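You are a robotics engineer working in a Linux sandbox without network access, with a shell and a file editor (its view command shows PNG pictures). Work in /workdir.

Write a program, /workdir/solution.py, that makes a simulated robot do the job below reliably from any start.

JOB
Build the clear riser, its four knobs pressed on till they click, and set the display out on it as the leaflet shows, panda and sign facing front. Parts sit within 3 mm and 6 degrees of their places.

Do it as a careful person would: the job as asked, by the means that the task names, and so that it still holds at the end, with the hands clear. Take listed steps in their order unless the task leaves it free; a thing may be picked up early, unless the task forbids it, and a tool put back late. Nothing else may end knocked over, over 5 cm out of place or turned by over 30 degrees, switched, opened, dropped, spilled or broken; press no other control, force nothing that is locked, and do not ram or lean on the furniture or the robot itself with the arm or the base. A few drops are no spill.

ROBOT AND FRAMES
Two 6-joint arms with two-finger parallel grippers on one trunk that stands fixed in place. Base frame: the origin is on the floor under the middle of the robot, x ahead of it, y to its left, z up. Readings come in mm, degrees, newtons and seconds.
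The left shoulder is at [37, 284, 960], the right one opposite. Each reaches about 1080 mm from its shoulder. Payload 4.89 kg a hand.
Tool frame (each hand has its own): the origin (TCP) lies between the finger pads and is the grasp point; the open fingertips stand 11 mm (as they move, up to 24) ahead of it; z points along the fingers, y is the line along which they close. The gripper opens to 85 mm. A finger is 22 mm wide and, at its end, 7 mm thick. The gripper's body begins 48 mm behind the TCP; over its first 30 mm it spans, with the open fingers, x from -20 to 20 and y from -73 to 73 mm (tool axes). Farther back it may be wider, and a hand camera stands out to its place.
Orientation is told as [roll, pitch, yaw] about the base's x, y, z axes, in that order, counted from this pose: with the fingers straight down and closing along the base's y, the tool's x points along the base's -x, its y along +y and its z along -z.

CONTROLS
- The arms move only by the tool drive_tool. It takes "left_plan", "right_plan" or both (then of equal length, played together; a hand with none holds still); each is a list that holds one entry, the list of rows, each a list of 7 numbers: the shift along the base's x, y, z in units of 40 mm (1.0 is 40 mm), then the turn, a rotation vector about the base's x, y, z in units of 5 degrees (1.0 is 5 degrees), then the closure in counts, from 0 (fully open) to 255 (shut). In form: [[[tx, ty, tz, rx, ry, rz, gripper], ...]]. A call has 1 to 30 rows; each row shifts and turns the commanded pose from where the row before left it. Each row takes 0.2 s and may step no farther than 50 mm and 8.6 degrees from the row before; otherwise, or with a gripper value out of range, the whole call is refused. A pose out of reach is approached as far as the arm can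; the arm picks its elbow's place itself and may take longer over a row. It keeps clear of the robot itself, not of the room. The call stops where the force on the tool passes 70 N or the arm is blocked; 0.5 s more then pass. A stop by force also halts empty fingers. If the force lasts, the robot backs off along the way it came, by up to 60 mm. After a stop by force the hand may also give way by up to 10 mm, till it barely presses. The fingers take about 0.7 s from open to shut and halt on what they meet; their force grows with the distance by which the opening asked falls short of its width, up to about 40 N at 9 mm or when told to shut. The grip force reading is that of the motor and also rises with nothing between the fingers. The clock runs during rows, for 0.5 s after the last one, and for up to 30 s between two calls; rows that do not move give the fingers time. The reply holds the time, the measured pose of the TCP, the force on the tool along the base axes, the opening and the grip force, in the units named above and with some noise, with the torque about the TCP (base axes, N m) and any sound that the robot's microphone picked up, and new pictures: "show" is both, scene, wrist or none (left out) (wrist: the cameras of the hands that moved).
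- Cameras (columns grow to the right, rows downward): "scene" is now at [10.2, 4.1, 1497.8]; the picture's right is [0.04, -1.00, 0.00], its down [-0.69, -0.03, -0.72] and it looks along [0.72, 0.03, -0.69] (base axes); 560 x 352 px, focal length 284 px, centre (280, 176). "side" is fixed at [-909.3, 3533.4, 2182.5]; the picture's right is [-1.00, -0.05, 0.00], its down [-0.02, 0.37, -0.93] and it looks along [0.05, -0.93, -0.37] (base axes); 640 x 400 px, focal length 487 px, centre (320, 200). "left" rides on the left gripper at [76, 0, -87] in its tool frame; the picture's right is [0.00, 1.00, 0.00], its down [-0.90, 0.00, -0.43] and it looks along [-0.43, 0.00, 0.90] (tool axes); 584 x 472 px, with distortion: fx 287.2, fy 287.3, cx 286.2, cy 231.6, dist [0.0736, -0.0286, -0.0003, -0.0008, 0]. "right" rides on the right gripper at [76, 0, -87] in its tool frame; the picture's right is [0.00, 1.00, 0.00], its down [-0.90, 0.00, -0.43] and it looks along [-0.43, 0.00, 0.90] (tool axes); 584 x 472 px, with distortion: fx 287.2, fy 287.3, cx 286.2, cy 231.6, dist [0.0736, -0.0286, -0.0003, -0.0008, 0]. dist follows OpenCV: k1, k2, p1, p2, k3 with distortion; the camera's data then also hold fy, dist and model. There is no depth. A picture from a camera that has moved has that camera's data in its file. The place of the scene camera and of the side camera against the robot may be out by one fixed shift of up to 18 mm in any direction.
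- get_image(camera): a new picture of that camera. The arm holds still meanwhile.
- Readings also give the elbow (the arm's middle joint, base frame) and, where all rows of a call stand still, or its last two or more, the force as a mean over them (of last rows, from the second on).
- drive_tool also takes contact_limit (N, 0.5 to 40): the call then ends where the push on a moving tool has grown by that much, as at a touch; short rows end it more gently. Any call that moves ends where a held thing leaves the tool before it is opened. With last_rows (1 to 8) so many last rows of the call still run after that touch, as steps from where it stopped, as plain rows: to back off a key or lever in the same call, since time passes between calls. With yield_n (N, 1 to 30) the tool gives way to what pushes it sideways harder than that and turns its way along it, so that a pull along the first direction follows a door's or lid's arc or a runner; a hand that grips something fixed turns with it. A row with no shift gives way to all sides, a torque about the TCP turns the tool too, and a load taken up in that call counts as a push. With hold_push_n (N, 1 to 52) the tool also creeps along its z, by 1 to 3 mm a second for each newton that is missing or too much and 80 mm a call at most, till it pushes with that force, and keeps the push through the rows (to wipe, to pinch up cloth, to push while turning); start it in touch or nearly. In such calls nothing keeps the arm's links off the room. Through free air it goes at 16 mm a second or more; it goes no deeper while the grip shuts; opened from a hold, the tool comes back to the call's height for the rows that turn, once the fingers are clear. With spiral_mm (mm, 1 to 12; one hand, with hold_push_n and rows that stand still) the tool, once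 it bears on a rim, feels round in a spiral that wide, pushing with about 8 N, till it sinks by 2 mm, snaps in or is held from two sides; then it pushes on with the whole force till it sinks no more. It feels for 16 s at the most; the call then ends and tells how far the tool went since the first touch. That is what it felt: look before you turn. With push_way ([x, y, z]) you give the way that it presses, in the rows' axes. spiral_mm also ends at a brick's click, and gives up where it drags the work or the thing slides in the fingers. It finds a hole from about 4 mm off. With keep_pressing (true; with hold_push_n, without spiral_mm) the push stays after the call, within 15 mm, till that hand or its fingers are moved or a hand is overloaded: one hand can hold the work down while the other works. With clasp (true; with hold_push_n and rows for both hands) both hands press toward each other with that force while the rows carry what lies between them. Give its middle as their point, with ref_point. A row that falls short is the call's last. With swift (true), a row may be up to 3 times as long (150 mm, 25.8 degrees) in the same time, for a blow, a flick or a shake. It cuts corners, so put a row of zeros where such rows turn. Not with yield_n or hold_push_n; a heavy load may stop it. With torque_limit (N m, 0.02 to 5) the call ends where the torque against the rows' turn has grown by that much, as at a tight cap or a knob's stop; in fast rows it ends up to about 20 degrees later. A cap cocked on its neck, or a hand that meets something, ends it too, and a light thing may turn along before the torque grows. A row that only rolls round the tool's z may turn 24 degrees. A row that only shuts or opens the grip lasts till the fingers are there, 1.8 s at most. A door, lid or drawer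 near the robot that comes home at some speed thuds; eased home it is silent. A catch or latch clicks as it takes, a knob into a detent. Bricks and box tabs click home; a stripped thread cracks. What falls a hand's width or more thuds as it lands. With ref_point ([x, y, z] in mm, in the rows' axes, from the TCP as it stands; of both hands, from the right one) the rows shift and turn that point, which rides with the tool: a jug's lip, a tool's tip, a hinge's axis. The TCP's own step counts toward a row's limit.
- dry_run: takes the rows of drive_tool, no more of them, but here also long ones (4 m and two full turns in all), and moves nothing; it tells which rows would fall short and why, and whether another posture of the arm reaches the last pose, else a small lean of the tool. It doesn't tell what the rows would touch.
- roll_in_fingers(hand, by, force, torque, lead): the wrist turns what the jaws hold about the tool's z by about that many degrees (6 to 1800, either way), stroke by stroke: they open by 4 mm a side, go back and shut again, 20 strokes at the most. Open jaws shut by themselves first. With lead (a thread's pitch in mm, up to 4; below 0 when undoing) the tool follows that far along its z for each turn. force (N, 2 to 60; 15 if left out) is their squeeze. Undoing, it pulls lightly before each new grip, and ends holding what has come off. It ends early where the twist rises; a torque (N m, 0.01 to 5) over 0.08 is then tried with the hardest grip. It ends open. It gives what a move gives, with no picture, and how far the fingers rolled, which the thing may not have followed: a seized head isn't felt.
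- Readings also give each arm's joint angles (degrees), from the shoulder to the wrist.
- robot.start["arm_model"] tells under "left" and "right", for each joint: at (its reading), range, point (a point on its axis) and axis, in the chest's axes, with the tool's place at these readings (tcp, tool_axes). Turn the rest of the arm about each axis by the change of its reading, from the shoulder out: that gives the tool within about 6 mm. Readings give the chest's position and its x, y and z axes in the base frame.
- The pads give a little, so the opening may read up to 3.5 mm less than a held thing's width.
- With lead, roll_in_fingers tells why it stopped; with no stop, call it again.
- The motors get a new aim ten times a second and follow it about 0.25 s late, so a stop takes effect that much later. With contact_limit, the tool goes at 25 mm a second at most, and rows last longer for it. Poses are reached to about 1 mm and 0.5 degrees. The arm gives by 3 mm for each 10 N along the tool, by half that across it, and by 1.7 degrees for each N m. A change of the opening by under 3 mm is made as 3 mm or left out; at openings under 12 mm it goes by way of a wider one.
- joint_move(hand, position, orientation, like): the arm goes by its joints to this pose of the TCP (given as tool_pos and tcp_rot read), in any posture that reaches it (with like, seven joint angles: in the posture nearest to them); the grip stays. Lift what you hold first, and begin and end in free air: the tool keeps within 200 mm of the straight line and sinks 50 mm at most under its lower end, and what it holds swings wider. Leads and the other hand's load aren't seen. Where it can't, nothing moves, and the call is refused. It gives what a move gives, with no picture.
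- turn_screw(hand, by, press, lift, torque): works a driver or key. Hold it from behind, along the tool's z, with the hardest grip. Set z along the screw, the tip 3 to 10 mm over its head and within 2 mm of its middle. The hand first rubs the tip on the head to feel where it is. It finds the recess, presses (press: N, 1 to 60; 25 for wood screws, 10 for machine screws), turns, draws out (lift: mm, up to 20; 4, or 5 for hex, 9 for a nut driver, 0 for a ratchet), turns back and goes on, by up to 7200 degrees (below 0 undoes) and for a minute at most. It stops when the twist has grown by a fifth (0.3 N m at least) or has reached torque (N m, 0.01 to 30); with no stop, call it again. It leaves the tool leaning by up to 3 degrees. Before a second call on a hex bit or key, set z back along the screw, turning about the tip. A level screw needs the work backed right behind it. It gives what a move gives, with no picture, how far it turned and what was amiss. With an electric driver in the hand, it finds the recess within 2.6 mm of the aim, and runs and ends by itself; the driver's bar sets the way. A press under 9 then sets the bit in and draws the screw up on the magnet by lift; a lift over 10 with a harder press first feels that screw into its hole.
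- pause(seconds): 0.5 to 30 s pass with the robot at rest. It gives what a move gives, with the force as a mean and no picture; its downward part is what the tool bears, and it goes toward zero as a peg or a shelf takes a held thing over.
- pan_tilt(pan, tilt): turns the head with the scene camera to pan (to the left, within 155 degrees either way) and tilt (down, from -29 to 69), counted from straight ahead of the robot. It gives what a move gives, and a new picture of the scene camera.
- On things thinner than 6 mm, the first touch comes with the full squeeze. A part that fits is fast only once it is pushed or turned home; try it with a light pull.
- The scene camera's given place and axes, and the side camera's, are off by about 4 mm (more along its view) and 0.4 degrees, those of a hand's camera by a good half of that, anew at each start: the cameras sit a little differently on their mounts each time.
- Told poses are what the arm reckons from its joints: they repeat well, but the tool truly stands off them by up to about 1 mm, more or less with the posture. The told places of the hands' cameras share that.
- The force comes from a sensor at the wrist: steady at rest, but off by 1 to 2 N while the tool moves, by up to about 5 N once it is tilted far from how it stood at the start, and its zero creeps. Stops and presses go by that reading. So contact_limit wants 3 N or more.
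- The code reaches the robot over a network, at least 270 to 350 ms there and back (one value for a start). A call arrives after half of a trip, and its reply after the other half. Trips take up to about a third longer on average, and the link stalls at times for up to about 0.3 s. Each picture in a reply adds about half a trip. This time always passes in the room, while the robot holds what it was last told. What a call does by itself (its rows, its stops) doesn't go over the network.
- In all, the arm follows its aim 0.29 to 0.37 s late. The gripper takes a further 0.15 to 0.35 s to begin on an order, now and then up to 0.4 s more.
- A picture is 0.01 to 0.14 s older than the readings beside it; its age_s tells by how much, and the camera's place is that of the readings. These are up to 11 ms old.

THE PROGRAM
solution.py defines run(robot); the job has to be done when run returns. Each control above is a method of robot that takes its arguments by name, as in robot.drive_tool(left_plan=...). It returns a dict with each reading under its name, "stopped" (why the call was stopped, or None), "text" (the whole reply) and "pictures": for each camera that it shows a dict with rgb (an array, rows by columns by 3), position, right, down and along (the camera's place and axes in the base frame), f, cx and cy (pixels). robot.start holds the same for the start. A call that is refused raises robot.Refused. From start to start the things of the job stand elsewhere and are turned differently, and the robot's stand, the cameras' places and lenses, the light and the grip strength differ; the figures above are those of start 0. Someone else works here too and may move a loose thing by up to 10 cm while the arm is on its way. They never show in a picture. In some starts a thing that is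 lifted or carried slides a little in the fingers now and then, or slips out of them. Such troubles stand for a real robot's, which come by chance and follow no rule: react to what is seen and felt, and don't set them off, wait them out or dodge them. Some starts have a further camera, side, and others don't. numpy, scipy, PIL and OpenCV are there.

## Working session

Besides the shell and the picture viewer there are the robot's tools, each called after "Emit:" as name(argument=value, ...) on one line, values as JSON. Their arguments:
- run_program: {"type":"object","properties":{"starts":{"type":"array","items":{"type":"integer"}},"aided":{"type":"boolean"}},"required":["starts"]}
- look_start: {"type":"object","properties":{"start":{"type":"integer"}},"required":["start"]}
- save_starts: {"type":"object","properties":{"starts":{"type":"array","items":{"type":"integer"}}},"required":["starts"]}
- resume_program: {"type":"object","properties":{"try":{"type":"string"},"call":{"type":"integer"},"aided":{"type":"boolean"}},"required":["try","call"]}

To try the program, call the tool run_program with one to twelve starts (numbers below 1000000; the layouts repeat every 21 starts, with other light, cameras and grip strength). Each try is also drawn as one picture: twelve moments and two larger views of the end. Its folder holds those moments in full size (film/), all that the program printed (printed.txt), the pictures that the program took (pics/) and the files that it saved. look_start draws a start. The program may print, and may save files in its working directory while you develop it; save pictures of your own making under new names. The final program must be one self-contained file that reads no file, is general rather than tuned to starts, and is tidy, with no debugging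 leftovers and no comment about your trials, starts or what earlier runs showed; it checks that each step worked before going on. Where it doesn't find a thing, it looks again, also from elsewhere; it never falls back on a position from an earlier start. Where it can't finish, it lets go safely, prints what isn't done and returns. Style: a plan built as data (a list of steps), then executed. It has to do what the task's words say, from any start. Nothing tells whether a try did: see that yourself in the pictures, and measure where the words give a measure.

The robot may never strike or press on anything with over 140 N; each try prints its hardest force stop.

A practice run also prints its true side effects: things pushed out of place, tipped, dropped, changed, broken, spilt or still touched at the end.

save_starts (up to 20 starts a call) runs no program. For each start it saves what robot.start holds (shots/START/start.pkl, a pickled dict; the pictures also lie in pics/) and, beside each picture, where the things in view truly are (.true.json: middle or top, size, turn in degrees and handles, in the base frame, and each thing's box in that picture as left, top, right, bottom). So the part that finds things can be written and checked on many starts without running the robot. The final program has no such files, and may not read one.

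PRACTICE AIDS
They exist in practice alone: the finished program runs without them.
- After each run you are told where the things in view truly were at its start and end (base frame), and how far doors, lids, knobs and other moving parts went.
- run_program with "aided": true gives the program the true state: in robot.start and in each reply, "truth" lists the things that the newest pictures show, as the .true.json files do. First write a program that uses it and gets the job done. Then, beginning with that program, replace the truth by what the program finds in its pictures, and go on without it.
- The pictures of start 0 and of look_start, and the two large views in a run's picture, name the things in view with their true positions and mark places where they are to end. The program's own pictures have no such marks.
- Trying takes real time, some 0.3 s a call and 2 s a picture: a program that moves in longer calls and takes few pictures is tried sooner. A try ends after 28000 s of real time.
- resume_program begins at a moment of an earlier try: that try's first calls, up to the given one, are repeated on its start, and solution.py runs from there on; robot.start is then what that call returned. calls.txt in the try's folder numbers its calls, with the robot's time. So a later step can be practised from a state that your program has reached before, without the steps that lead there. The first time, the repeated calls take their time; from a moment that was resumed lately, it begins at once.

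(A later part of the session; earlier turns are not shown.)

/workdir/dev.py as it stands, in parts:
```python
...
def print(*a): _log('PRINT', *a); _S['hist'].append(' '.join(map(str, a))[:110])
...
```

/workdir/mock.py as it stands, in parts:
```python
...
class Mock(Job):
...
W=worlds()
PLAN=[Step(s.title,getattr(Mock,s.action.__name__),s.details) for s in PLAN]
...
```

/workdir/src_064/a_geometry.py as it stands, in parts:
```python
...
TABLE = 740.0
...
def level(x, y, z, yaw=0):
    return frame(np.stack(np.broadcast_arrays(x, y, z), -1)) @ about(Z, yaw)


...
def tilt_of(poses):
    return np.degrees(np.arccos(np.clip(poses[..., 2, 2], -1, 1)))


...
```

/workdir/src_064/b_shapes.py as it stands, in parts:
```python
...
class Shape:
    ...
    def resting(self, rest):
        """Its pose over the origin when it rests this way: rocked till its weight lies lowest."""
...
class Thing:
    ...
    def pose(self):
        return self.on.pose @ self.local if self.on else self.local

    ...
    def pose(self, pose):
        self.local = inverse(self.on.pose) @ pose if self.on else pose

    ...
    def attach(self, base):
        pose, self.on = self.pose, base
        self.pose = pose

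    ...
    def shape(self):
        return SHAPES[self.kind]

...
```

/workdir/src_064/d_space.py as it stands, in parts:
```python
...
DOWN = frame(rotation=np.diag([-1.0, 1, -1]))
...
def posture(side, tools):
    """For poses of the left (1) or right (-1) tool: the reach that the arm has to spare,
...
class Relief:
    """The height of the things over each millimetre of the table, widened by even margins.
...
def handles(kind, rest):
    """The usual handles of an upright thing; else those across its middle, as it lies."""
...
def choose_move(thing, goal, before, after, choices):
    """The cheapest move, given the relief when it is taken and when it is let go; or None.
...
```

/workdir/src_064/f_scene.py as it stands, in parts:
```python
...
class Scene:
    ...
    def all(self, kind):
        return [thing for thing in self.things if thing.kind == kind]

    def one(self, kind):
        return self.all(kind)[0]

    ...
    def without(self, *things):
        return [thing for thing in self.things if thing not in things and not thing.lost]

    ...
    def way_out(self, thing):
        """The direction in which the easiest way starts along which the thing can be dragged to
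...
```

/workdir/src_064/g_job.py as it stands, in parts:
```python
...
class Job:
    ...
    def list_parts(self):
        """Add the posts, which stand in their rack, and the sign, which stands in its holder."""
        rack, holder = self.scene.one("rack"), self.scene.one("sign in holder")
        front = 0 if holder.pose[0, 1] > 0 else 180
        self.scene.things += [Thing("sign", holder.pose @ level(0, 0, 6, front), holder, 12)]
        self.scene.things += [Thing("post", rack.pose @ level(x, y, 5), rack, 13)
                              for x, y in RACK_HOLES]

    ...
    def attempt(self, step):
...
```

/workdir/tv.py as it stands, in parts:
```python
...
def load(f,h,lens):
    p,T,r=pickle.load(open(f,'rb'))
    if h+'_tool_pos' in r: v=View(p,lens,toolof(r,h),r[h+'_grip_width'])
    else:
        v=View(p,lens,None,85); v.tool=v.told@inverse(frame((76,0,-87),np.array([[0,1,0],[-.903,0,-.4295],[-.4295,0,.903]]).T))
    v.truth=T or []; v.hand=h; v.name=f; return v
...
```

View /workdir/v/ends064.png

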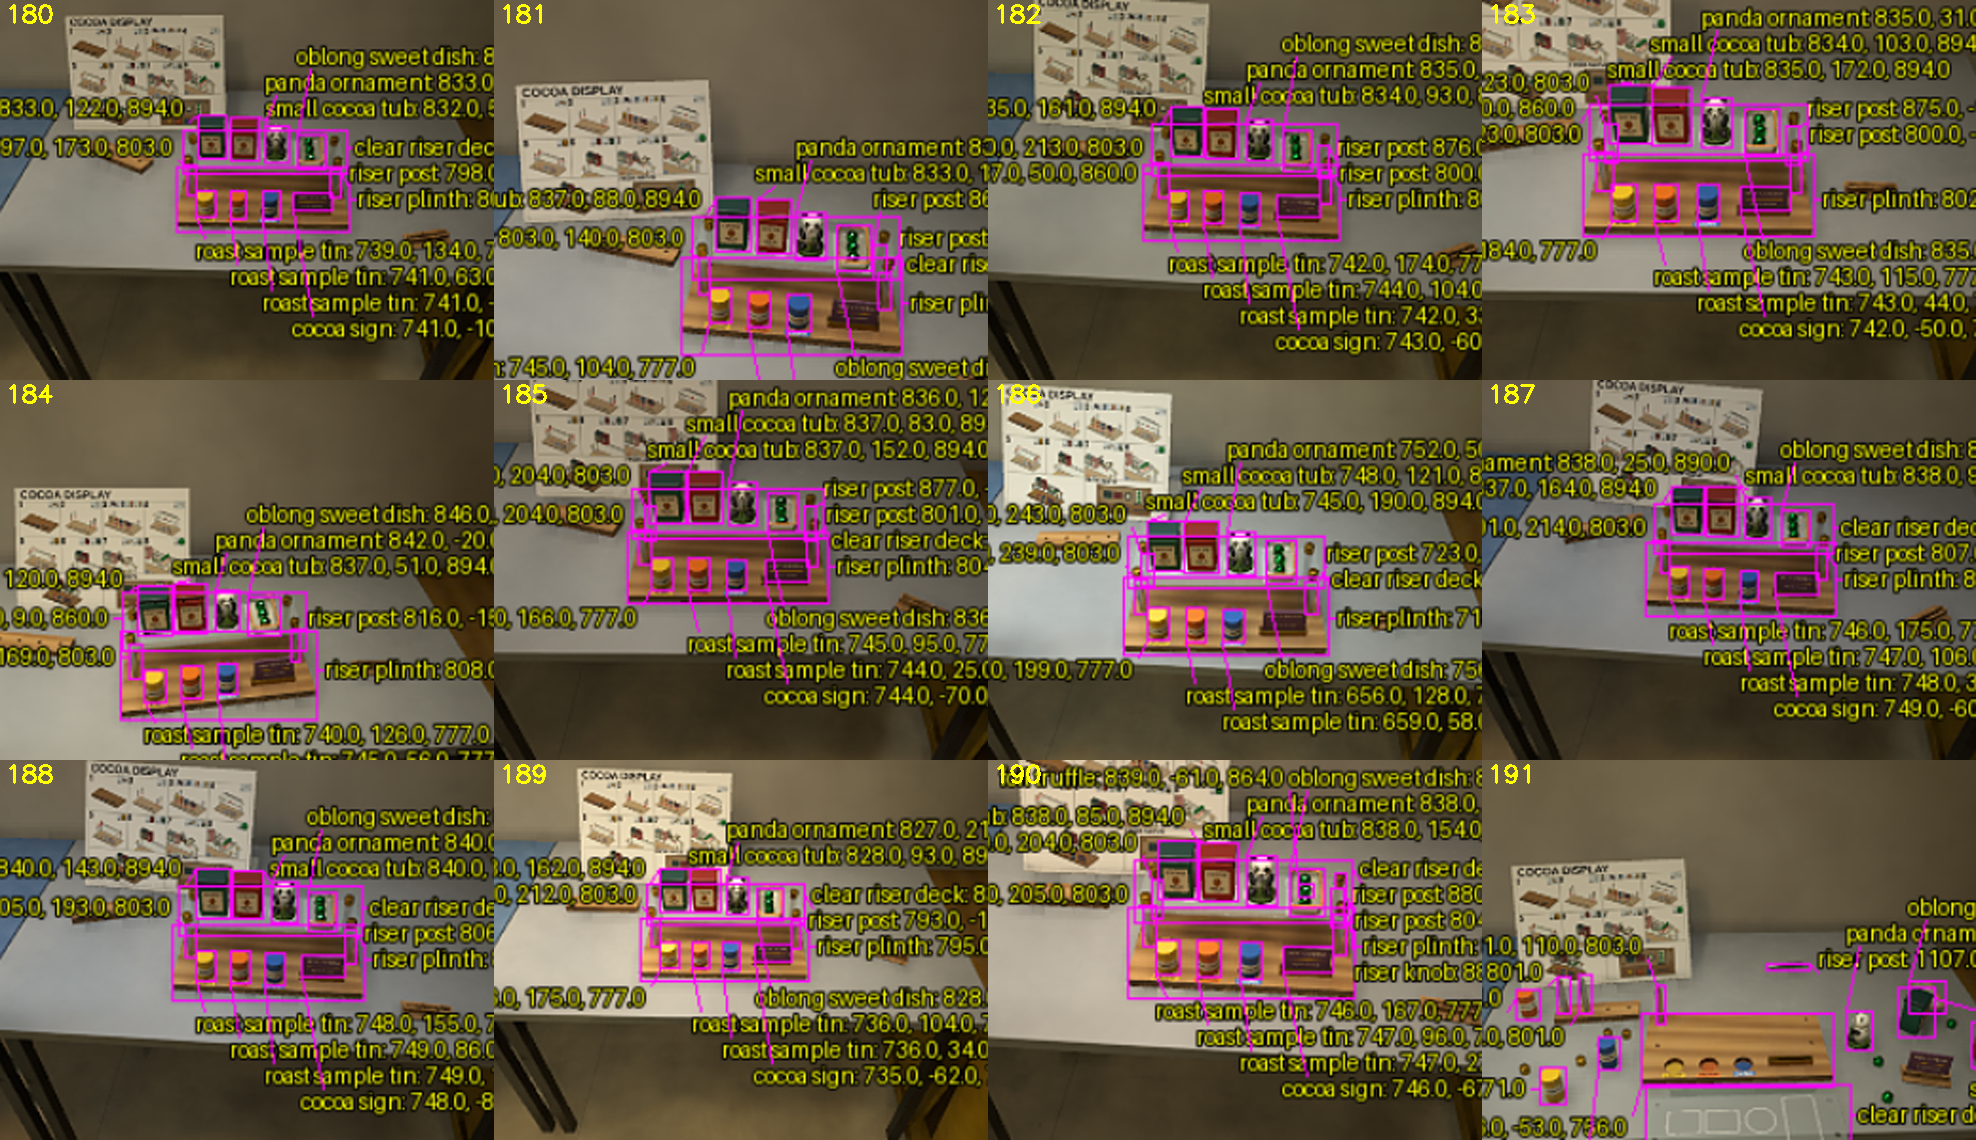

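View /workdir/runs/064_start191/film.png

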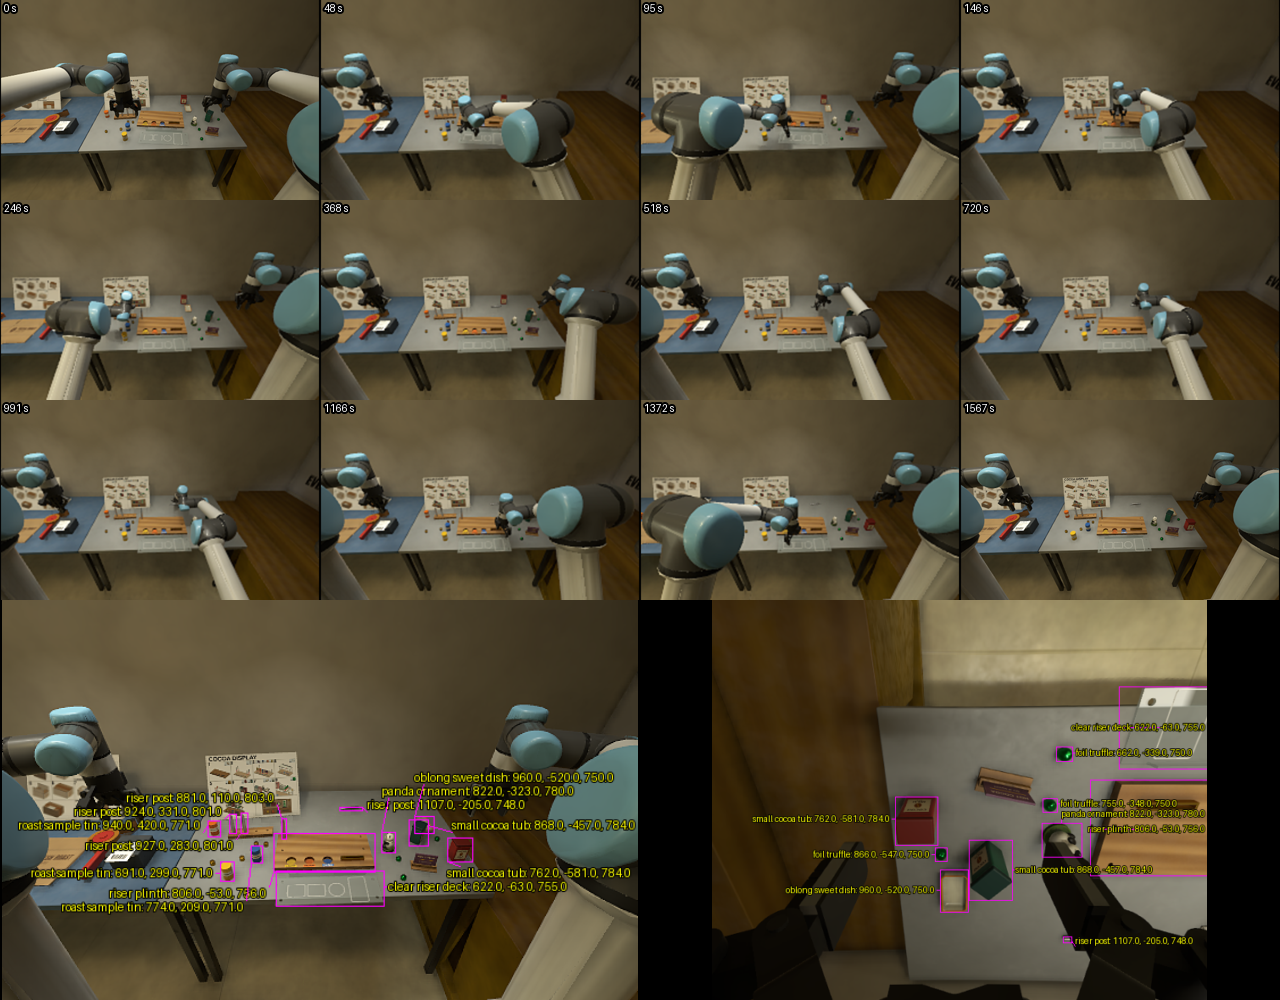

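```bash
cd /workdir && python - <<'E'
import json,glob,numpy as np
np.set_printoptions(precision=0,suppress=True)
calls=[l.split() for l in open('runs/064_start191/calls.txt')]
imgs=[c for c in calls if c[-1]=='get_image']
F=sorted(glob.glob('runs/064_start191/pics/*.json'))
print(len(imgs),len(F),F[:6]); print(json.load(open(F[10])).keys())
F=[f for f in F if not f.split('/')[-1].startswith('000')]
for f,c in zip(F,imgs):
    p=json.load(open(f)); P=np.array(p['position']); a=np.array(p['along']); hit=P+a*(748-P[2])/a[2]
    n=int(f.split('/')[-1][:3])
    if 34<n<150: print(f.split('/')[-1][:5],c[0],c[1],P,hit[:2],end=' | ' if n%2 else '\n')
E
cat src/f_scene.py | sed -n 55,214p
```

```text
196 200 ['runs/064_start191/pics/000_left.json', 'runs/064_start191/pics/000_right.json', 'runs/064_start191/pics/000_scene.json', 'runs/064_start191/pics/000_side.json', 'runs/064_start191/pics/004_left.json', 'runs/064_start191/pics/006_left.json']
dict_keys(['position', 'right', 'down', 'along', 'f', 'cx', 'cy', 'fy', 'dist', 'model', 'age_s'])
036_r 28 63.5 [ 757. -256.  973.] [ 688. -173.]
038_r 30 66.4 [ 778. -158.  898.] [689. -83.]
042_l 33 78.1 [647. -58. 974.] [683.  44.]
045_l 35 81.2 [642.  12. 916.] [683.  46.] | 047_l 37 84.3 [ 605. -208.  895.] [ 680. -146.] | 050_l 39 88.2 [ 580. -104.  974.] [ 681. -141.]
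052_l 41 92.2 [666. -91. 916.] [ 683. -141.]
055_l 43 95.2 [650. 142. 894.] [682.  52.] | 057_l 45 99.2 [756. 132. 975.] [686.  49.] | 060_l 47 102.1 [777.  36. 898.] [688. -38.]
063_l 49 112.2 [747.   8. 907.] [740. -68.] | 073_l 57 131.9 [677.  14. 976.] [678. -96.] | 077_r 60 144.1 [750. -20. 904.] [825. -26.] | 087_r 68 164.1 [668. -30. 964.] [772. -32.] | 091_l 71 197.2 [691.  57. 992.] [833.  57.] | 093_l 73 200.5 [ 687. -161.  992.] [ 831. -162.] | 096_l 75 206.5 [878. 124. 990.] [970. 232.]
102_l 80 219.3 [822.  51. 968.] [914. 142.]
111_l 88 235.1 [822.  51. 988.] [923. 151.] | 113_l 90 239.3 [820. 197. 938.] [1135.  304.] | 123_r 98 267.9 [ 787. -108.  969.] [ 909. -252.] | 125_r 100 272.9 [ 789. -326.  969.] [ 911. -181.] | 128_r 102 287.4 [ 803.  -16. 1024.] [ 883. -156.]
130_r 104 291.3 [ 720. -160. 1023.] [ 881. -159.]
132_r 106 295.2 [ 803. -306. 1023.] [ 884. -165.]
135_r 108 303.6 [ 992. -151.  910.] [ 952. -218.] | 137_r 110 308.4 [ 897. -168.  900.] [ 952. -215.] | 139_r 112 313.1 [ 889. -262.  943.] [ 960. -202.] | 141_r 114 317.8 [ 991. -278.  901.] [ 955. -216.] | 144_r 116 330.8 [ 923. -307.  860.] [1037. -314.]
            there = there and (length(shift) < 2.5 or count > 150)
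            pose = frame(shift * count / (count + 60)) @ expected
        thing.pose = pose if there else expected
        return there

    def grounds(self, thing, step):
        """Grids of the spots on which the thing could lie, each with what is under its spots."""
        spots = table_grid(step)
        under = np.full(spots.shape[:2], None)
        for base in sorted(self.without(*self.riders(thing)), key=lambda base: base.pose[2, 3]):
            if base.kind in FLOORS and base.shape.radius > thing.shape.radius:
                top = base.pose[2, 3] + FLOORS[base.kind]
                local = apply(inverse(base.pose), spots)
                over = (abs(local[..., :2]) < base.shape.points.max(0)[:2]).all(-1)
                over &= spots[..., 2] < top
                if base.kind == "deck" and base.on:
                    beneath = np.ix_(over.any(1), over.any(0))
                    yield spots[beneath], under[beneath]
                spots[over, 2], under[over] = top, base
        yield spots, under

    def matches(self, thing, views, rests, near, within, skip=()):
        """For each way of resting, the seats that suit the thing's colours best: within a
        distance of a point, but not around the points to skip. The likeliest comes first."""
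        step = 5 if thing.kind in ("deck", "post") else min(max(thing.shape.radius / 5, 4), 16)
        matchers = [Matcher(thing, views, self.without(*self.riders(thing)), rest)
                    for rest in rests]
        found = []
        for (spots, under), matcher in product(self.grounds(thing, step), matchers):
            allowed = (self.inland(spots) > 8) & (length(spots[..., :2] - near[:2]) < within)
            for point in skip:
                allowed &= length(spots[..., :2] - point[:2]) > (45 if thing.kind == "post" else 15)
            spot = matcher.search(spots, allowed, step)
            if spot is None or self.inland(place_of(spot)) < 0:
                continue
            base, pose = under.flat[length(spots - place_of(spot)).argmin()], spot @ matcher.rest
            seat = Seat(base, inverse(base.pose) @ pose if base else pose)
            if matcher.likeness(spot, 0.1) >= 0.42:
                found.append((matcher.score(spot), seat))
        return [seat for _, seat in sorted(found, key=lambda entry: -entry[0])]

    def discover(self, thing, views, rests=("upright",), near=Z, within=np.inf, skip=()):
        """Search the views for the thing; tells whether it was found."""
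        seats = self.matches(thing, views, rests, near, within, skip)
        if seats:
            seats[0].receive(thing)
            self.sharpen(thing, views)
        if seats and thing.kind == "leaflet":       # its drawings make the colours a rough guide
            starts = thing.pose @ level(*grid(0, (-15, 0, 15), 0, range(-12, 13, 6)))
            best_fit(thing, starts, views, self.without(thing), 0.3, (15, 15, 0, 0, 0, 10))
        return bool(seats)

    def identify(self, thing, views):
        """Settle how a thing rests: of all the ways that its colours allow, it is the one whose
        outlines meet the most edges in close views. Tells whether they meet enough."""
        def turns(vectors):
            return frame(thing.centre) @ turned(vectors) @ frame(-thing.centre) @ thing.pose

        def rate(weight):
            counts, shares = np.transpose([self.recount(thing, view) for view in views])
            merit = counts @ shares
            fits.append((weight * merit, merit / max(counts.sum(), 1), thing.seat))

        if thing.kind == "post":
            return read_post(thing, views, [other for other in self.without(thing)
                                            if other.kind != "leaflet"])
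        fits, radius = [], thing.shape.radius
        for seat in self.matches(thing, views, thing.shape.rests, thing.centre, radius + 10):
            seat.receive(thing)
            matcher = Matcher(thing, views, self.without(thing), thing.rest)
            yaws = np.arange(0, 360, (30 if radius < 20 else 180) if thing.lies else 360)
            for thing.pose in turns(np.outer(yaws, Z)):
                if radius < 20:     # its outline is much the same any way up, so its colour counts
                    spot = matcher.climb(thing.pose @ inverse(matcher.rest), 3, 0)
                    thing.pose = spot @ matcher.rest
                    self.sharpen(thing, views, (5, 3, 2))
                    rate(matcher.coverage(thing.pose @ inverse(matcher.rest)) ** 6)
                else:
                    self.sharpen(thing, views, (8, 5, 3))
                    rate(1)
        if not fits:
            return False
        _, share, seat = max(fits, key=lambda fit: fit[0])
        seat.receive(thing)
        if thing.kind in PORTABLE and radius > 30 and (thing.lies or share < 0.5):
            # One side of it may be propped up on something.
            tilted = turns(12 * about(Z, np.arange(0, 360, 45))[:, :3, 0])
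            best_fit(thing, raised(tilted, radius / 6), views, self.without(thing))
            rate(0.85)
        _, share, seat = max(fits, key=lambda fit: fit[0])
        seat.receive(thing)
        if thing.kind == "sign":
            read_sign(thing, views[0])
        return share > (0.4 if thing.lies else 0.45)

    def stuck(self, thing, views):
        """Whether the views show the thing aslant in the mouth of its hole; updates its pose."""
        seat = thing.pose
        tilt, azimuth = grid(range(8, 25, 4), range(0, 360, 15))
        starts = raised(seat, thing.rim - 4) @ turned(tilt[:, None] * about(Z, azimuth)[:, :3, 0])
        fitted = best_fit(thing, starts, views, self.without(thing), 0.6)
        return fitted and length(place_of(thing.pose) - place_of(seat)) < thing.rim + 5

    def recount(self, thing, view):
        """How many outline points of the thing meet edges, and what share, after a small shift."""
        pose, group = thing.pose, self.riders(thing)
        result = refine(group, [view], self.without(*group), [1.5, 1.5, 0, 0, 0, 0], (4, 2))
        thing.pose = pose
        return result

    def free_spots(self, thing, near, reserved=()):
        """Well spread spots on the table with room for the thing, the nearest first."""
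        spots = table_grid(10).reshape(-1, 3)
        room = Relief(self.without(thing) + list(reserved)).room(spots) - thing.shape.radius
        tools = frame(spots + 70 * Z) @ DOWN
        reached = np.maximum(posture(1, tools)[0], posture(-1, tools)[0]) > 15
        cost = length(spots[:, :2] - near[:2]) - 4 * room.clip(max=60)
        cost[(room < 16) | (self.inland(spots) < 55) | ~reached] = np.inf
        while np.isfinite(cost).any():
            spot = spots[cost.argmin()]
            yield spot
            cost[length(spots - spot) < 70] = np.inf

    def way_out(self, thing):
        """The direction in which the easiest way starts along which the thing can be dragged to
        where it can be taken; or None."""
        relief, axis = Relief(self.without(thing)), thing.pose[:3, 2]
        cells = np.transpose(grid(range(-16, 17), range(-16, 17), 0))
        shifts = apply(about(Z, np.degrees(np.arctan2(axis[1], axis[0]))), 12 * cells)
        body, start = apply(thing.pose, thing_skin(thing.shape)[:, :3]), length(cells).argmin()
        blocked = np.mean(relief.room(body + shifts[:, None], body[:, 2].min() + 3) == 0, axis=1)
        inland = self.inland(thing.centre + shifts)
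        free = (blocked <= max(blocked[start], 0.04)) & (inland >= min(inland[start], 30))
        steps, rolls = cells - cells[:, None], thing.lies and thing.shape.repeat != 180
        toil = length(steps) * (2.4 + 100 * blocked) + 6 * rolls * abs(steps[..., 1])
        toils, before = dijkstra(toil * free * (length(steps) < 2.5), True, start, True)
        ends = np.flatnonzero((cells % 2 == 0).all(1) & (toils > 0) & (inland > 30))
        least, cell = np.inf, None
        for end in ends[np.argsort(toils[ends])]:
            if toils[end] < least:
                cost = grasp_cost(Thing(thing.kind, frame(shifts[end]) @ thing.pose), relief)
                if toils[end] + cost < least:
                    least, cell = toils[end] + cost, end
        if cell is None:
            return None
        while before[cell] != start:
            cell = before[cell]
        return shifts[cell] / length(shifts[cell])

    def in_the_way(self, thing, paths, margin):
        """For each path of a sliding thing, which of the other things it comes too near."""
        others = self.without(*self.riders(thing))
        limit = thing.shape.points.max(0)[:2] + margin
        hits = []
        for other in others:
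            points = apply(other.pose, thing_skin(other.shape)[:, :3])
            points = points[points[:, 2] < TABLE + 70] * (1, 1, 0)
            edge = trace(points[ConvexHull(points[:, :2]).vertices], 12)
            hits.append((abs(apply(inverse(paths), edge)[..., :2]) < limit).all(-1).any((-1, -2)))
        return others, np.transpose(hits)
```

```bash
cd /workdir && cat > lp.py <<'E'
import json,glob,numpy as np,sys
np.set_printoptions(precision=0,suppress=True)
run=sys.argv[1]
calls=[l.split() for l in open(f'runs/{run}/calls.txt')]
imgs=[c for c in calls if c[-1]=='get_image']
F=sorted(glob.glob(f'runs/{run}/pics/*.json'),key=lambda f:int(f.split('/')[-1].split('_')[0]))
F=[f for f in F if not f.split('/')[-1].startswith('000')]
k=0
for f,c in zip(F,imgs):
    p=json.load(open(f)); P=np.array(p['position']); a=np.array(p['along']); hit=P+a*(748-P[2])/a[2]
    if float(sys.argv[2])<float(c[1])<float(sys.argv[3]):
        k+=1; print(f.split('/')[-1].split('.')[0][:-3],'#'+c[0],c[1][:-2],'%d,%d,%d>%d,%d'%(*P,*hit[:2]),end=' | ' if k%4 else '\n')
E
python lp.py 064_start191 325 1200; grep -n "def read_post" -A62 src/c_vision.py
```

```text
144_ri #116 330 923,-306,859>1036,-314 | 155_ri #126 359 979,-367,930>892,-517 | 157_ri #128 363 831,-411,926>960,-523 | 160_ri #130 368 831,-628,927>961,-518
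162_ri #132 373 955,-632,927>870,-485 | 164_ri #134 386 997,-276,869>1461,-319 | 177_ri #145 420 841,-438,957>741,-609 | 179_ri #147 425 634,-473,957>786,-602
181_ri #149 429 632,-686,957>784,-559 | 184_ri #151 434 842,-722,957>742,-551 | 192_ri #158 465 992,-153,900>956,-216 | 194_ri #160 470 897,-168,901>953,-214
196_ri #162 474 895,-264,899>951,-217 | 198_ri #164 479 990,-279,899>955,-216 | 206_ri #171 509 995,-163,902>958,-227 | 208_ri #173 513 899,-180,902>954,-228
211_ri #175 518 898,-274,901>954,-227 | 213_ri #177 523 994,-290,902>957,-226 | 221_ri #184 553 992,-152,900>956,-215 | 223_ri #186 558 897,-170,900>952,-216
225_ri #188 563 895,-264,899>951,-217 | 227_ri #190 567 990,-279,900>954,-216 | 235_ri #197 596 996,-163,902>958,-226 | 237_ri #199 601 899,-179,902>954,-227
239_ri #201 606 898,-274,901>954,-227 | 242_ri #203 611 993,-290,902>956,-226 | 249_ri #210 641 992,-153,901>956,-216 | 252_ri #212 645 896,-169,899>952,-215
254_ri #214 650 895,-262,900>951,-216 | 256_ri #216 655 991,-278,900>954,-215 | 259_ri #219 666 873,-81,1022>954,-222 | 261_ri #221 670 866,-210,1022>1028,-209
263_ri #223 674 913,-351,1022>995,-209 | 266_ri #225 682 992,-159,912>952,-227 | 268_ri #227 686 896,-176,913>956,-226 | 270_ri #229 691 896,-269,912>955,-219
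272_ri #231 696 991,-285,913>952,-217 | 280_ri #238 725 992,-152,899>957,-215 | 282_ri #240 729 896,-169,899>951,-216 | 284_ri #242 734 895,-264,900>951,-217
286_ri #244 739 991,-279,899>956,-216 | 289_ri #247 750 877,-88,1024>957,-227 | 291_ri #249 754 868,-216,1022>1029,-217 | 294_ri #251 758 913,-357,1022>994,-216
296_ri #253 766 991,-155,912>952,-223 | 298_ri #255 771 895,-170,912>954,-221 | 300_ri #257 775 894,-266,913>954,-215 | 302_ri #259 780 990,-281,913>951,-213
310_ri #266 810 991,-153,899>955,-216 | 312_ri #268 815 896,-170,899>952,-216 | 314_ri #270 819 896,-263,900>951,-216 | 316_ri #272 824 990,-279,899>954,-217
319_ri #275 835 874,-81,1023>954,-220 | 321_ri #277 839 866,-208,1023>1028,-207 | 324_ri #279 843 912,-347,1023>994,-205 | 326_ri #281 851 991,-158,912>952,-226
328_ri #283 856 897,-174,912>956,-225 | 330_ri #285 861 895,-270,912>956,-219 | 332_ri #287 865 990,-285,912>952,-216 | 340_ri #294 895 992,-152,899>956,-215
342_ri #296 900 896,-170,899>952,-215 | 344_ri #298 905 895,-263,899>951,-217 | 346_ri #300 909 992,-279,899>955,-216 | 349_ri #303 921 875,-82,1023>956,-223
351_ri #305 925 866,-210,1023>1028,-210 | 353_ri #307 929 912,-349,1023>993,-209 | 356_ri #309 937 990,-151,912>950,-219 | 358_ri #311 942 894,-168,912>955,-219
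360_ri #313 946 893,-262,912>953,-212 | 362_ri #315 951 990,-278,913>951,-210 | 365_ri #318 963 989,-143,912>949,-211 | 367_ri #320 967 892,-159,912>952,-210
369_ri #322 972 892,-253,912>952,-202 | 371_ri #324 977 987,-269,912>947,-200 | 379_ri #331 1007 992,-152,900>956,-215 | 381_ri #333 1012 896,-169,900>952,-216
383_ri #335 1017 895,-263,899>951,-216 | 385_ri #337 1022 991,-280,899>955,-217 | 388_ri #340 1032 872,-74,1022>952,-213 | 390_ri #342 1036 864,-199,1023>1025,-199
392_ri #344 1040 911,-338,1022>992,-197 | 395_ri #346 1048 993,-158,911>953,-226 | 397_ri #348 1053 896,-175,912>956,-226 | 399_ri #350 1058 896,-270,913>956,-219
401_ri #352 1062 991,-286,912>951,-218 | 404_ri #355 1074 988,-139,912>948,-207 | 406_ri #357 1079 892,-156,912>951,-207 | 408_ri #359 1083 891,-250,913>951,-200
410_ri #361 1088 987,-267,913>947,-199 | 413_ri #364 1100 988,-139,912>948,-207 | 416_ri #366 1104 891,-155,912>951,-205 | 418_ri #368 1109 890,-249,912>951,-199
420_ri #370 1114 987,-265,913>947,-198 | 423_l #373 1123 544,480,1167>744,479 | 425_l #375 1127 743,418,1155>1012,420 | 427_l #377 1130 619,150,1163>844,148
430_ri #380 1137 639,-449,1162>863,-451 | 432_ri #382 1140 742,-200,1155>1013,-200 | 434_ri #384 1143 545,-80,1167>741,-80 | 436_ri #386 1152 702,-126,904>664,-191
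438_ri #388 1156 610,-142,904>667,-190 | 440_ri #390 1161 609,-235,905>667,-186 | 443_ri #392 1166 701,-252,905>664,-187 | 446_ri #395 1179 676,17,905>639,-47
448_ri #397 1183 587,1,905>644,-46 | 450_ri #399 1188 586,-93,905>643,-44 | 452_ri #401 1193 678,-109,904>641,-44 | 409:def read_post(post, views, others):
410-    """Fit a lying post by its gleam, for it mirrors the table and its outline hardly shows. Its
411-    peg is the end that gleams farther beyond the shoulder. Tells whether it is a post at all."""
412-    sights = [np.float32(~view.hidden(others, post)) for view in views]
413-    shades = [np.log(view.rgb[..., 2] + 8) for view in views]       # in blue, wood is dark
414-    gleams = [cv2.GaussianBlur((shade - backdrop(shade, 25) - 0.3) * sight, (0, 0), 2)
415-              for shade, sight in zip(shades, sights)]
416-
417-    def seen(images, poses, points):
418-        pixels = [view.project(apply(poses, points)).T[::-1] for view in views]
419-        return np.array([map_coordinates(*pair, order=1).T for pair in zip(images, pixels)])
420-
421-    def shine(poses, along=np.linspace(-53, 53, 23), most=np.inf):
422-        line = np.c_[np.where(abs(along) < 42, -3.7, -1.8), 0 * along, along]
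423-        return seen(gleams, poses, line).clip(max=most).mean((0, 2))
424-
425-    def steps(poses, radius, along):
426-        angles, out = np.radians(np.arange(-45, 46, 10)), 0.8 * np.sign(along) * Z
427-        arc = np.c_[-radius * np.cos(angles), radius * np.sin(angles), 0 * angles + along]
428-        fall = seen(shades, poses, arc - out) - seen(shades, poses, arc + out)
429-        return fall * seen(sights, poses, arc)
430-
431-    # These poses lie in the middle of its barrel, with z along it and -x upward.
432-    # The underside of each half has to bear on something.
433-    middle = frame(55.5 * Z)
434-    halves = [np.array([(7.5 if z < 43 else 3.6, 0, end * z, 0) for z in range(0, 55, 3)])
435-              for end in (-1, 1)]
436-    pose, ground = post.pose @ middle, Relief(others)
437-    for count, step in ((7, 2), (3, 0.7)):
438-        span = np.arange(-count, count + 1) * step
439-        side, turn, up, tilt = grid(span, span, 1.5 * span, 1.5 * span)
440-        poses = pose @ level(-up, side, 0) @ turned(np.c_[turn, tilt, 0 * up])
441-        unrest = sum(abs(ground.overlap(poses, half, 0)) for half in halves)
442-        pose = poses[(shine(poses) - 0.012 * unrest - 0.002 * abs(tilt_of(poses) - 90)).argmax()]
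443-    poses = pose @ level(0, 0, np.arange(-30, 30, 0.1))
444-    inside, beyond = np.r_[-54:-44, 45:55], np.r_[-63:-57, 58:64]
445-    best = (shine(poses, inside, 0.1) - shine(poses, beyond, 0.1)).argmax()
446-    poses = poses[max(best - 50, 0):best + 50]
447-    tips = sum(steps(poses, 3.6, end).clip(min=0).mean((0, 2)) for end in (-55.5, 55.5))
448-    shoulders = sum(abs(steps(poses, 7.5, end)).mean((0, 2)) for end in (-42.5, 42.5))
449-    shoulders *= abs(np.arange(len(poses)) - tips.argmax()) < 18
450-    pose = poses[shoulders.argmax()] @ about(X, 180 * (tips.argmax() < shoulders.argmax()))
451-    post.pose = pose @ inverse(middle)
452-    return min(tips.max(), shoulders.max()) > 0.12 and shine(pose[None])[0] > 0.1
453-
454-
455-def calibrate(deck, views, others):
456-    """Fit the errors of one camera, and the deck's pose, to the deck's outlines in its views.
457-    Returns how many points of the outlines then lie on an edge."""
458-    start, lens = deck.pose, views[0].lens
459-    spread = np.array([30, 30, 10, 2, 2, 2, 0.3, 0.3, 0.3, 0.7])
460-    values = np.r_[0, 0, 0, lens.error] / spread
461-
462-    def adopt(guess):
463-        (x, y, yaw), lens.error = np.split(guess * spread, [3])
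464-        deck.pose = start @ level(x, y, 0, yaw)
465-        for view in views:
466-            view.correct()
467-
468-    for reach in (9, 6, 4, 2.5, 2):
469-        sightings = [edges(view, [deck], view.hidden(others), reach) for view in views]
470-        undo = inverse(deck.pose)
471-
```

```bash
cd /workdir && cat sh.py && python sh.py 064_start191 135 137 192 194 206 208 221 223 379 381 413 416
```

```text
from tv import *
a=sys.argv[1:]; marks='-n' not in a; a=[x for x in a if x!='-n']
S=shots(a[0],*map(int,a[1:])); sheet(S,min(len(S),3 if len(S)!=4 else 2),marks=marks)Traceback (most recent call last):
  File "/workdir/sh.py", line 3, in <module>
    S=shots(a[0],*map(int,a[1:])); sheet(S,min(len(S),3 if len(S)!=4 else 2),marks=marks)
  File "/workdir/tv.py", line 45, in shots
    def shots(run,*nums): return [Shot(glob.glob(f'/workdir/runs/{run}/p{n:03d}_*.pkl')[0]) for n in nums]
                                       ~~~~~~~~~~~~~~~~~~~~~~~~~~~~~~~~~~~~~~~~~~~~~~~~^^^
IndexError: list index out of range
```

View /workdir/v/a.png

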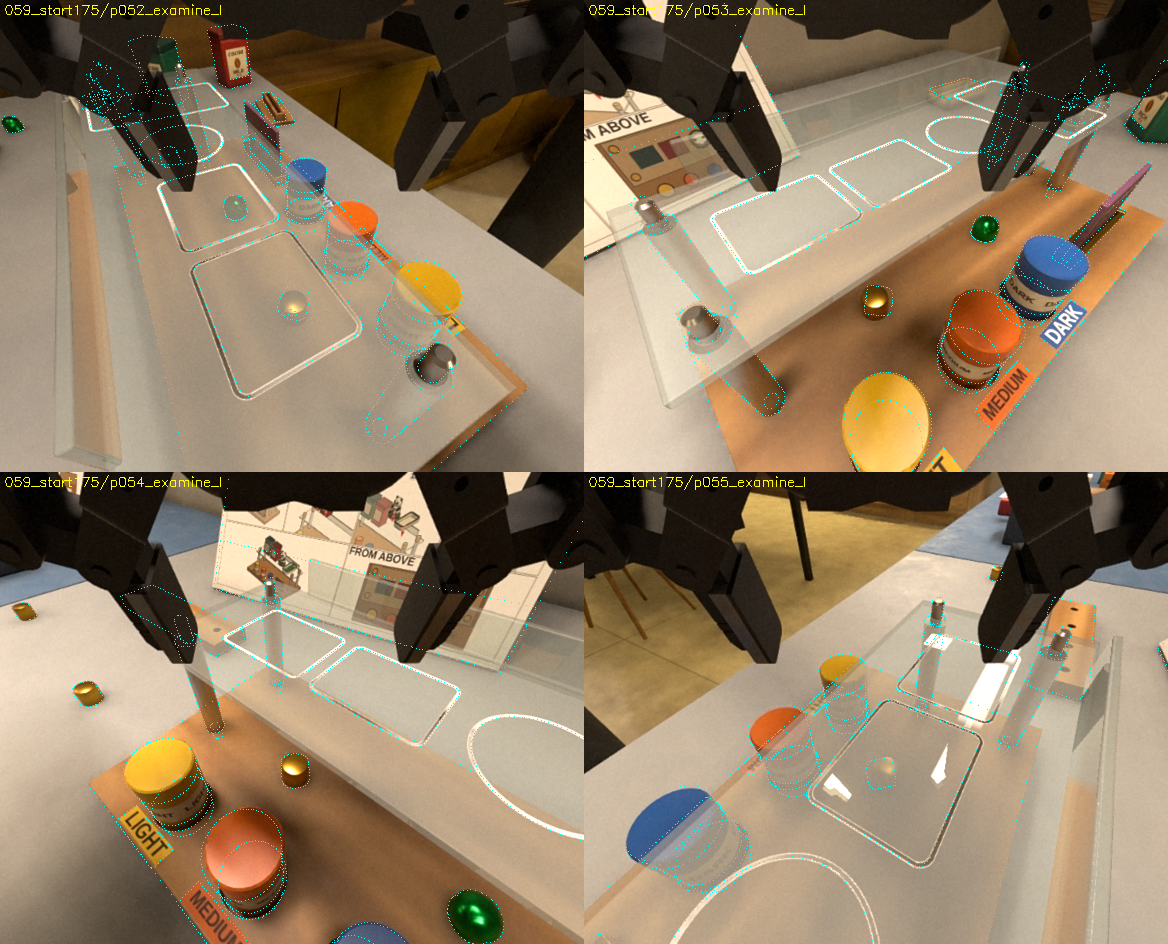

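```bash
cd /workdir && cat > cp.py <<'E'
import cv2,glob,sys,numpy as np
run=sys.argv[1]; ims=[]
for n in sys.argv[2:]:
    f=glob.glob(f'runs/{run}/pics/{int(n):03d}_*.png')[0]; im=cv2.resize(cv2.imread(f),None,fx=.8,fy=.8,interpolation=cv2.INTER_AREA)
    cv2.putText(im,n,(5,20),0,.7,(0,255,255),2); ims.append(im)
k=4 if len(ims)>6 else 3
while len(ims)%k: ims.append(ims[0]*0)
cv2.imwrite('v/b.png',np.vstack([np.hstack(ims[i:i+k]) for i in range(0,len(ims),k)]))
E
python cp.py 064_start191 130 137 194 208 223 237 252 261 381 397 406 416
```

```text
(no output)
```

View /workdir/v/b.png

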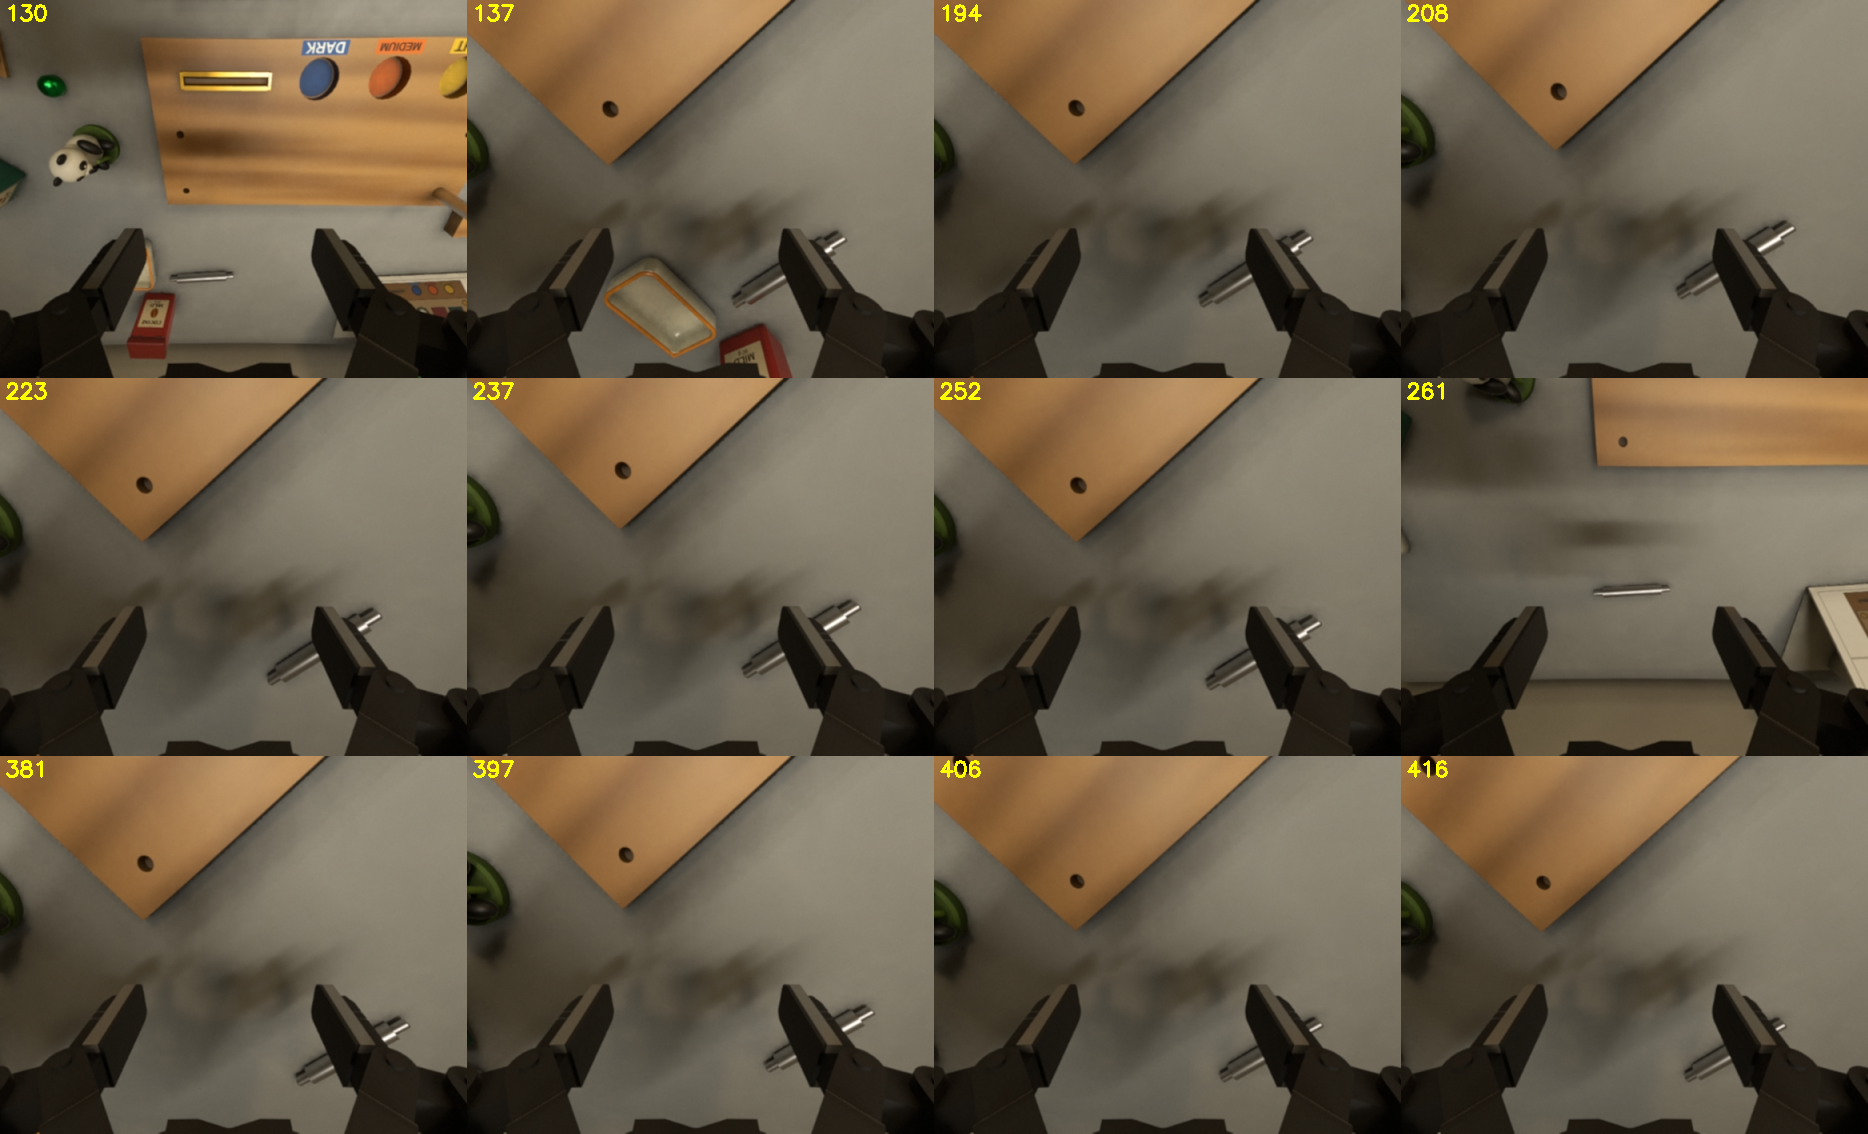

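```bash
cd /workdir && sed -n 75,125p src/b_shapes.py && sed -n 244,362p src/b_shapes.py && cat > t86.py <<'E'
import sys; sys.argv=sys.argv[:1]
from mock import *
rng=np.random.default_rng(0); j=Mock(*W[2],rng); j.list_parts()
for st in PLAN[5:10]: j.attempt(st)
sc=j.scene
for k,p in (('red tub',(762,-581)),('dish',(960,-520))): sc.one(k).pose=level(*p,TABLE,90)
post=[t for t in sc.all('post') if t.on.kind=='rack'][0]; post.attach(None); post.rim=0
pickle.dump((sc.sides,[(t.kind,t.pose,sc.things.index(t.on) if t.on else None) for t in sc.things],sc.things.index(post)),open('v/w191.pkl','wb'))
R=Relief(sc.without(post))
for x,y,yaw in ((1107,-205,-176),(1107,-223,-176),(1080,-205,-176),(1040,-205,-176),(1000,-205,-176)):
    post.pose=level(x,y,TABLE,yaw)@post.shape.resting('lying 0')
    m=choose_move(post,post.pose,R,R,handles('post','lying 0'))
    print(post.centre,post.pose[:3,2].round(2),m and (m.cost,m.side,tilt_of(post.pose@m.grasp@DOWN),posture(m.side,post.pose@m.grasp)[:2]),sc.way_out(post))
E
python t86.py
```

```text
def drum(colour, radius, bottom, top, at=(0, 0), role="solid"):
    return lathe(colour, [(radius, top), (radius, bottom)], at, role)


def egg(colour, centre, radii, turn=(0, 0, 0)):
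    ball = lathe(colour, [(np.cos(a), np.sin(a)) for a in np.radians(np.arange(-80, 90, 20))])
    rotation = Rotation.from_euler("xyz", turn, degrees=True).as_matrix()
    return Part(colour, ball.points * radii).moved(frame(centre, rotation))


# The ways of resting, by how far the thing has tipped over and has rolled about its own axis.
RESTS = {"upright": (0, 0), "on its head": (150, 0), "upside down": (180, 0),
         **{f"lying {roll}": (90, roll) for roll in range(0, 360, 45)}}
LYING = list(RESTS)[3:]
PROPPED = 73                # the tilt of a post that lies with one end on the plinth or the rack


@cache
def tipped(rest):
    return about(Y, RESTS[rest][0]) @ about(Z, RESTS[rest][1])


@dataclass(eq=False)
class Shape:
    """What a kind of thing looks like, and the ways in which it comes to rest on level ground,
    the one in which it is set down first. It looks the same again after a turn by `repeat`."""
    parts: list
    repeat: int = 360
    rests: tuple = ("upright",)

    @cached_property
    def points(self):
        return np.vstack([part.points for part in self.parts])

    @cached_property
    def middle(self):
        return (self.points.min(0) + self.points.max(0)) / 2

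    @cached_property
    def radius(self):
        return length(self.points - self.middle).max()

    @cache
    def resting(self, rest):
        """Its pose over the origin when it rests this way: rocked till its weight lies lowest."""
        if rest == "upright":
            return frame()
        pose = about(Y, PROPPED)
        if rest != "propped":
            poses = turned(np.transpose(grid(*[np.arange(-12, 13)] * 2, 0))) @ tipped(rest)
            below = poses[:, 2, :3] @ (self.samples[0].mean(0) - self.points).T
class Thing:
    """Something on the table. It moves along with the thing that it is `on`, and its `rim` tells
    how deep it sits in a hole of that thing, or over a peg."""

    def __init__(self, kind, pose, on=None, rim=0, lost=False):
        self.kind, self.on, self.rim, self.lost = kind, on, rim, lost
        self.pose, self.misses = pose, 0
        self.measured = False       # whether its yaw is known better than one picture tells it
        self.seats = []             # where it was last bound for, and where it was taken from

    @property
    def pose(self):
        return self.on.pose @ self.local if self.on else self.local

    @pose.setter
    def pose(self, pose):
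        self.local = inverse(self.on.pose) @ pose if self.on else pose

    @property
    def seat(self):
        return Seat(self.on, self.local, self.rim)

    def lose(self):
        self.lost, self.seats = True, [self.seat]

    def turn_toward(self, pose):
        """Where a half turn leaves it looking the same, take the turn nearer to this pose."""
        if self.shape.repeat == 180 and self.rest == "upright":
            self.pose = self.pose @ about(Z, 180 * (angle_between(self.pose, pose) > 90))

    def attach(self, base):
        pose, self.on = self.pose, base
        self.pose = pose

    @property
    def shape(self):
        return SHAPES[self.kind]

    @property
    def centre(self):
        return apply(self.pose, [self.shape.middle])[0]

    @property
    def rest(self):
        up = self.pose[2]
        return max(RESTS, key=lambda rest: tipped(rest)[2] @ up)

    @property
    def lies(self):
        return 0 < RESTS[self.rest][0] < 180

    @property
    def shows_yaw(self):
        return self.shape.repeat > 15 or self.lies

    @property
    def loose(self):
        return self.kind in PORTABLE and self.on is None

    @property
    def stack(self):
        """The bodies that can shift on their own, from the table up to the one it belongs to."""
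        return (self.on.stack if self.on else []) + ([] if self.rim else [self])

    def rides_on(self, other):
        return self is other or (self.on is not None and self.on.rides_on(other))


@dataclass
class Seat:
    """A place for a thing, in the frame of the thing under it or, without one, on the table."""
    base: Thing
    place: np.ndarray
    rim: float = 0

    @property
    def pose(self):
        return self.base.pose @ self.place if self.base else self.place

    def holds(self, thing):
        """Whether the thing sits here, well within what the job allows."""
        miss, repeat = inverse(self.pose) @ thing.pose, thing.shape.repeat
        turn = abs((yaw_of(miss) + repeat / 2) % repeat - repeat / 2) * thing.shows_yaw
        near = length(place_of(miss)) < (3 if thing.kind == "deck" or thing.misses > 1 else 2)
        return thing.on is self.base and near and max(turn, tilt_of(miss)) < 4

    def receive(self, thing):
        thing.on, thing.local, thing.rim, thing.measured = self.base, self.place, self.rim, False


# --------------------------------------------------------------------------------- the gripper

OPEN = 85.3


def fingertip(opening):
    """How far the fingertips stand ahead of the TCP; they swing forward as they close."""
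    return np.sqrt(57.5 ** 2 - (opening / 2 - 5.5) ** 2) - 33


def finger_parts(opening):
    """Pad, back and knuckle of both fingers in the tool frame, from rows of
    (half width, inner y, outer y, z)."""
    y, tip = opening / 2, fingertip(opening)
    pad = [(11, y, y + 7.3, tip), (11, y, y + 7.3, tip - 37.5)]
    back = [(8, y + 7, y + 11, tip - 6), (8, y + 7, y + 12.7, tip - 8),
            (11, y + 7, y + 14, tip - 37.5)]
    knuckle = [(13.5, y + 3, y + 14, tip - 37.5), (19.5, y + 2, y + 31, tip - 49),
               (19.5, 8, 62 + y / 4, -75)]
    return [Part("", np.array([(sx * half, sy * edge, z) for half, *edges, z in rows
                               for edge in edges for sx in (-1, 1)]))
            for rows in (pad, back, knuckle) for sy in (-1, 1)]


PALM = slab("", 22, 30, -80, -49)
WRIST = [drum("", 42, -150, -80), slab("", 30, 26, -125, -72, (72, 0)),
         slab("", 12, 26, -120, -68, (-48, 0))]
FOREARM = drum("", 62, -300, -150)

[1107.  -205.   747.5] [-1.  -0.1  0. ] (np.float64(12.811484784303733), -1, np.float64(45.00000000000001), (np.float64(18.894577722630856), np.float64(0.3494386155508204))) [-1.  -0.1  0. ]
[1107.  -223.   747.5] [-1.  -0.1  0. ] (np.float64(12.489092487846463), -1, np.float64(45.00000000000001), (np.float64(22.885702482864872), np.float64(-0.49529380401295714))) [-1.  -0.1  0. ]
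[1080.  -205.   747.5] [-1.  -0.1  0. ] (np.float64(8.78376560530496), -1, np.float64(34.999999999999986), (np.float64(23.721801107180227), np.float64(0.5014399634557134))) [-1.  -0.1  0. ]
[1040.  -205.   747.5] [-1.  -0.1  0. ] (np.float64(4.6729982222443205), -1, np.float64(24.99999999999999), (np.float64(18.46413702596203), np.float64(0.7083831750891358))) [-1.  -0.1  0. ]
[1000.  -205.   747.5] [-1.  -0.1  0. ] (np.float64(1.8706744963004838), -1, np.float64(15.000000000000018), (np.float64(22.775617132813863), np.float64(0.9273848228505732))) [-1.  -0.1  0. ]
```

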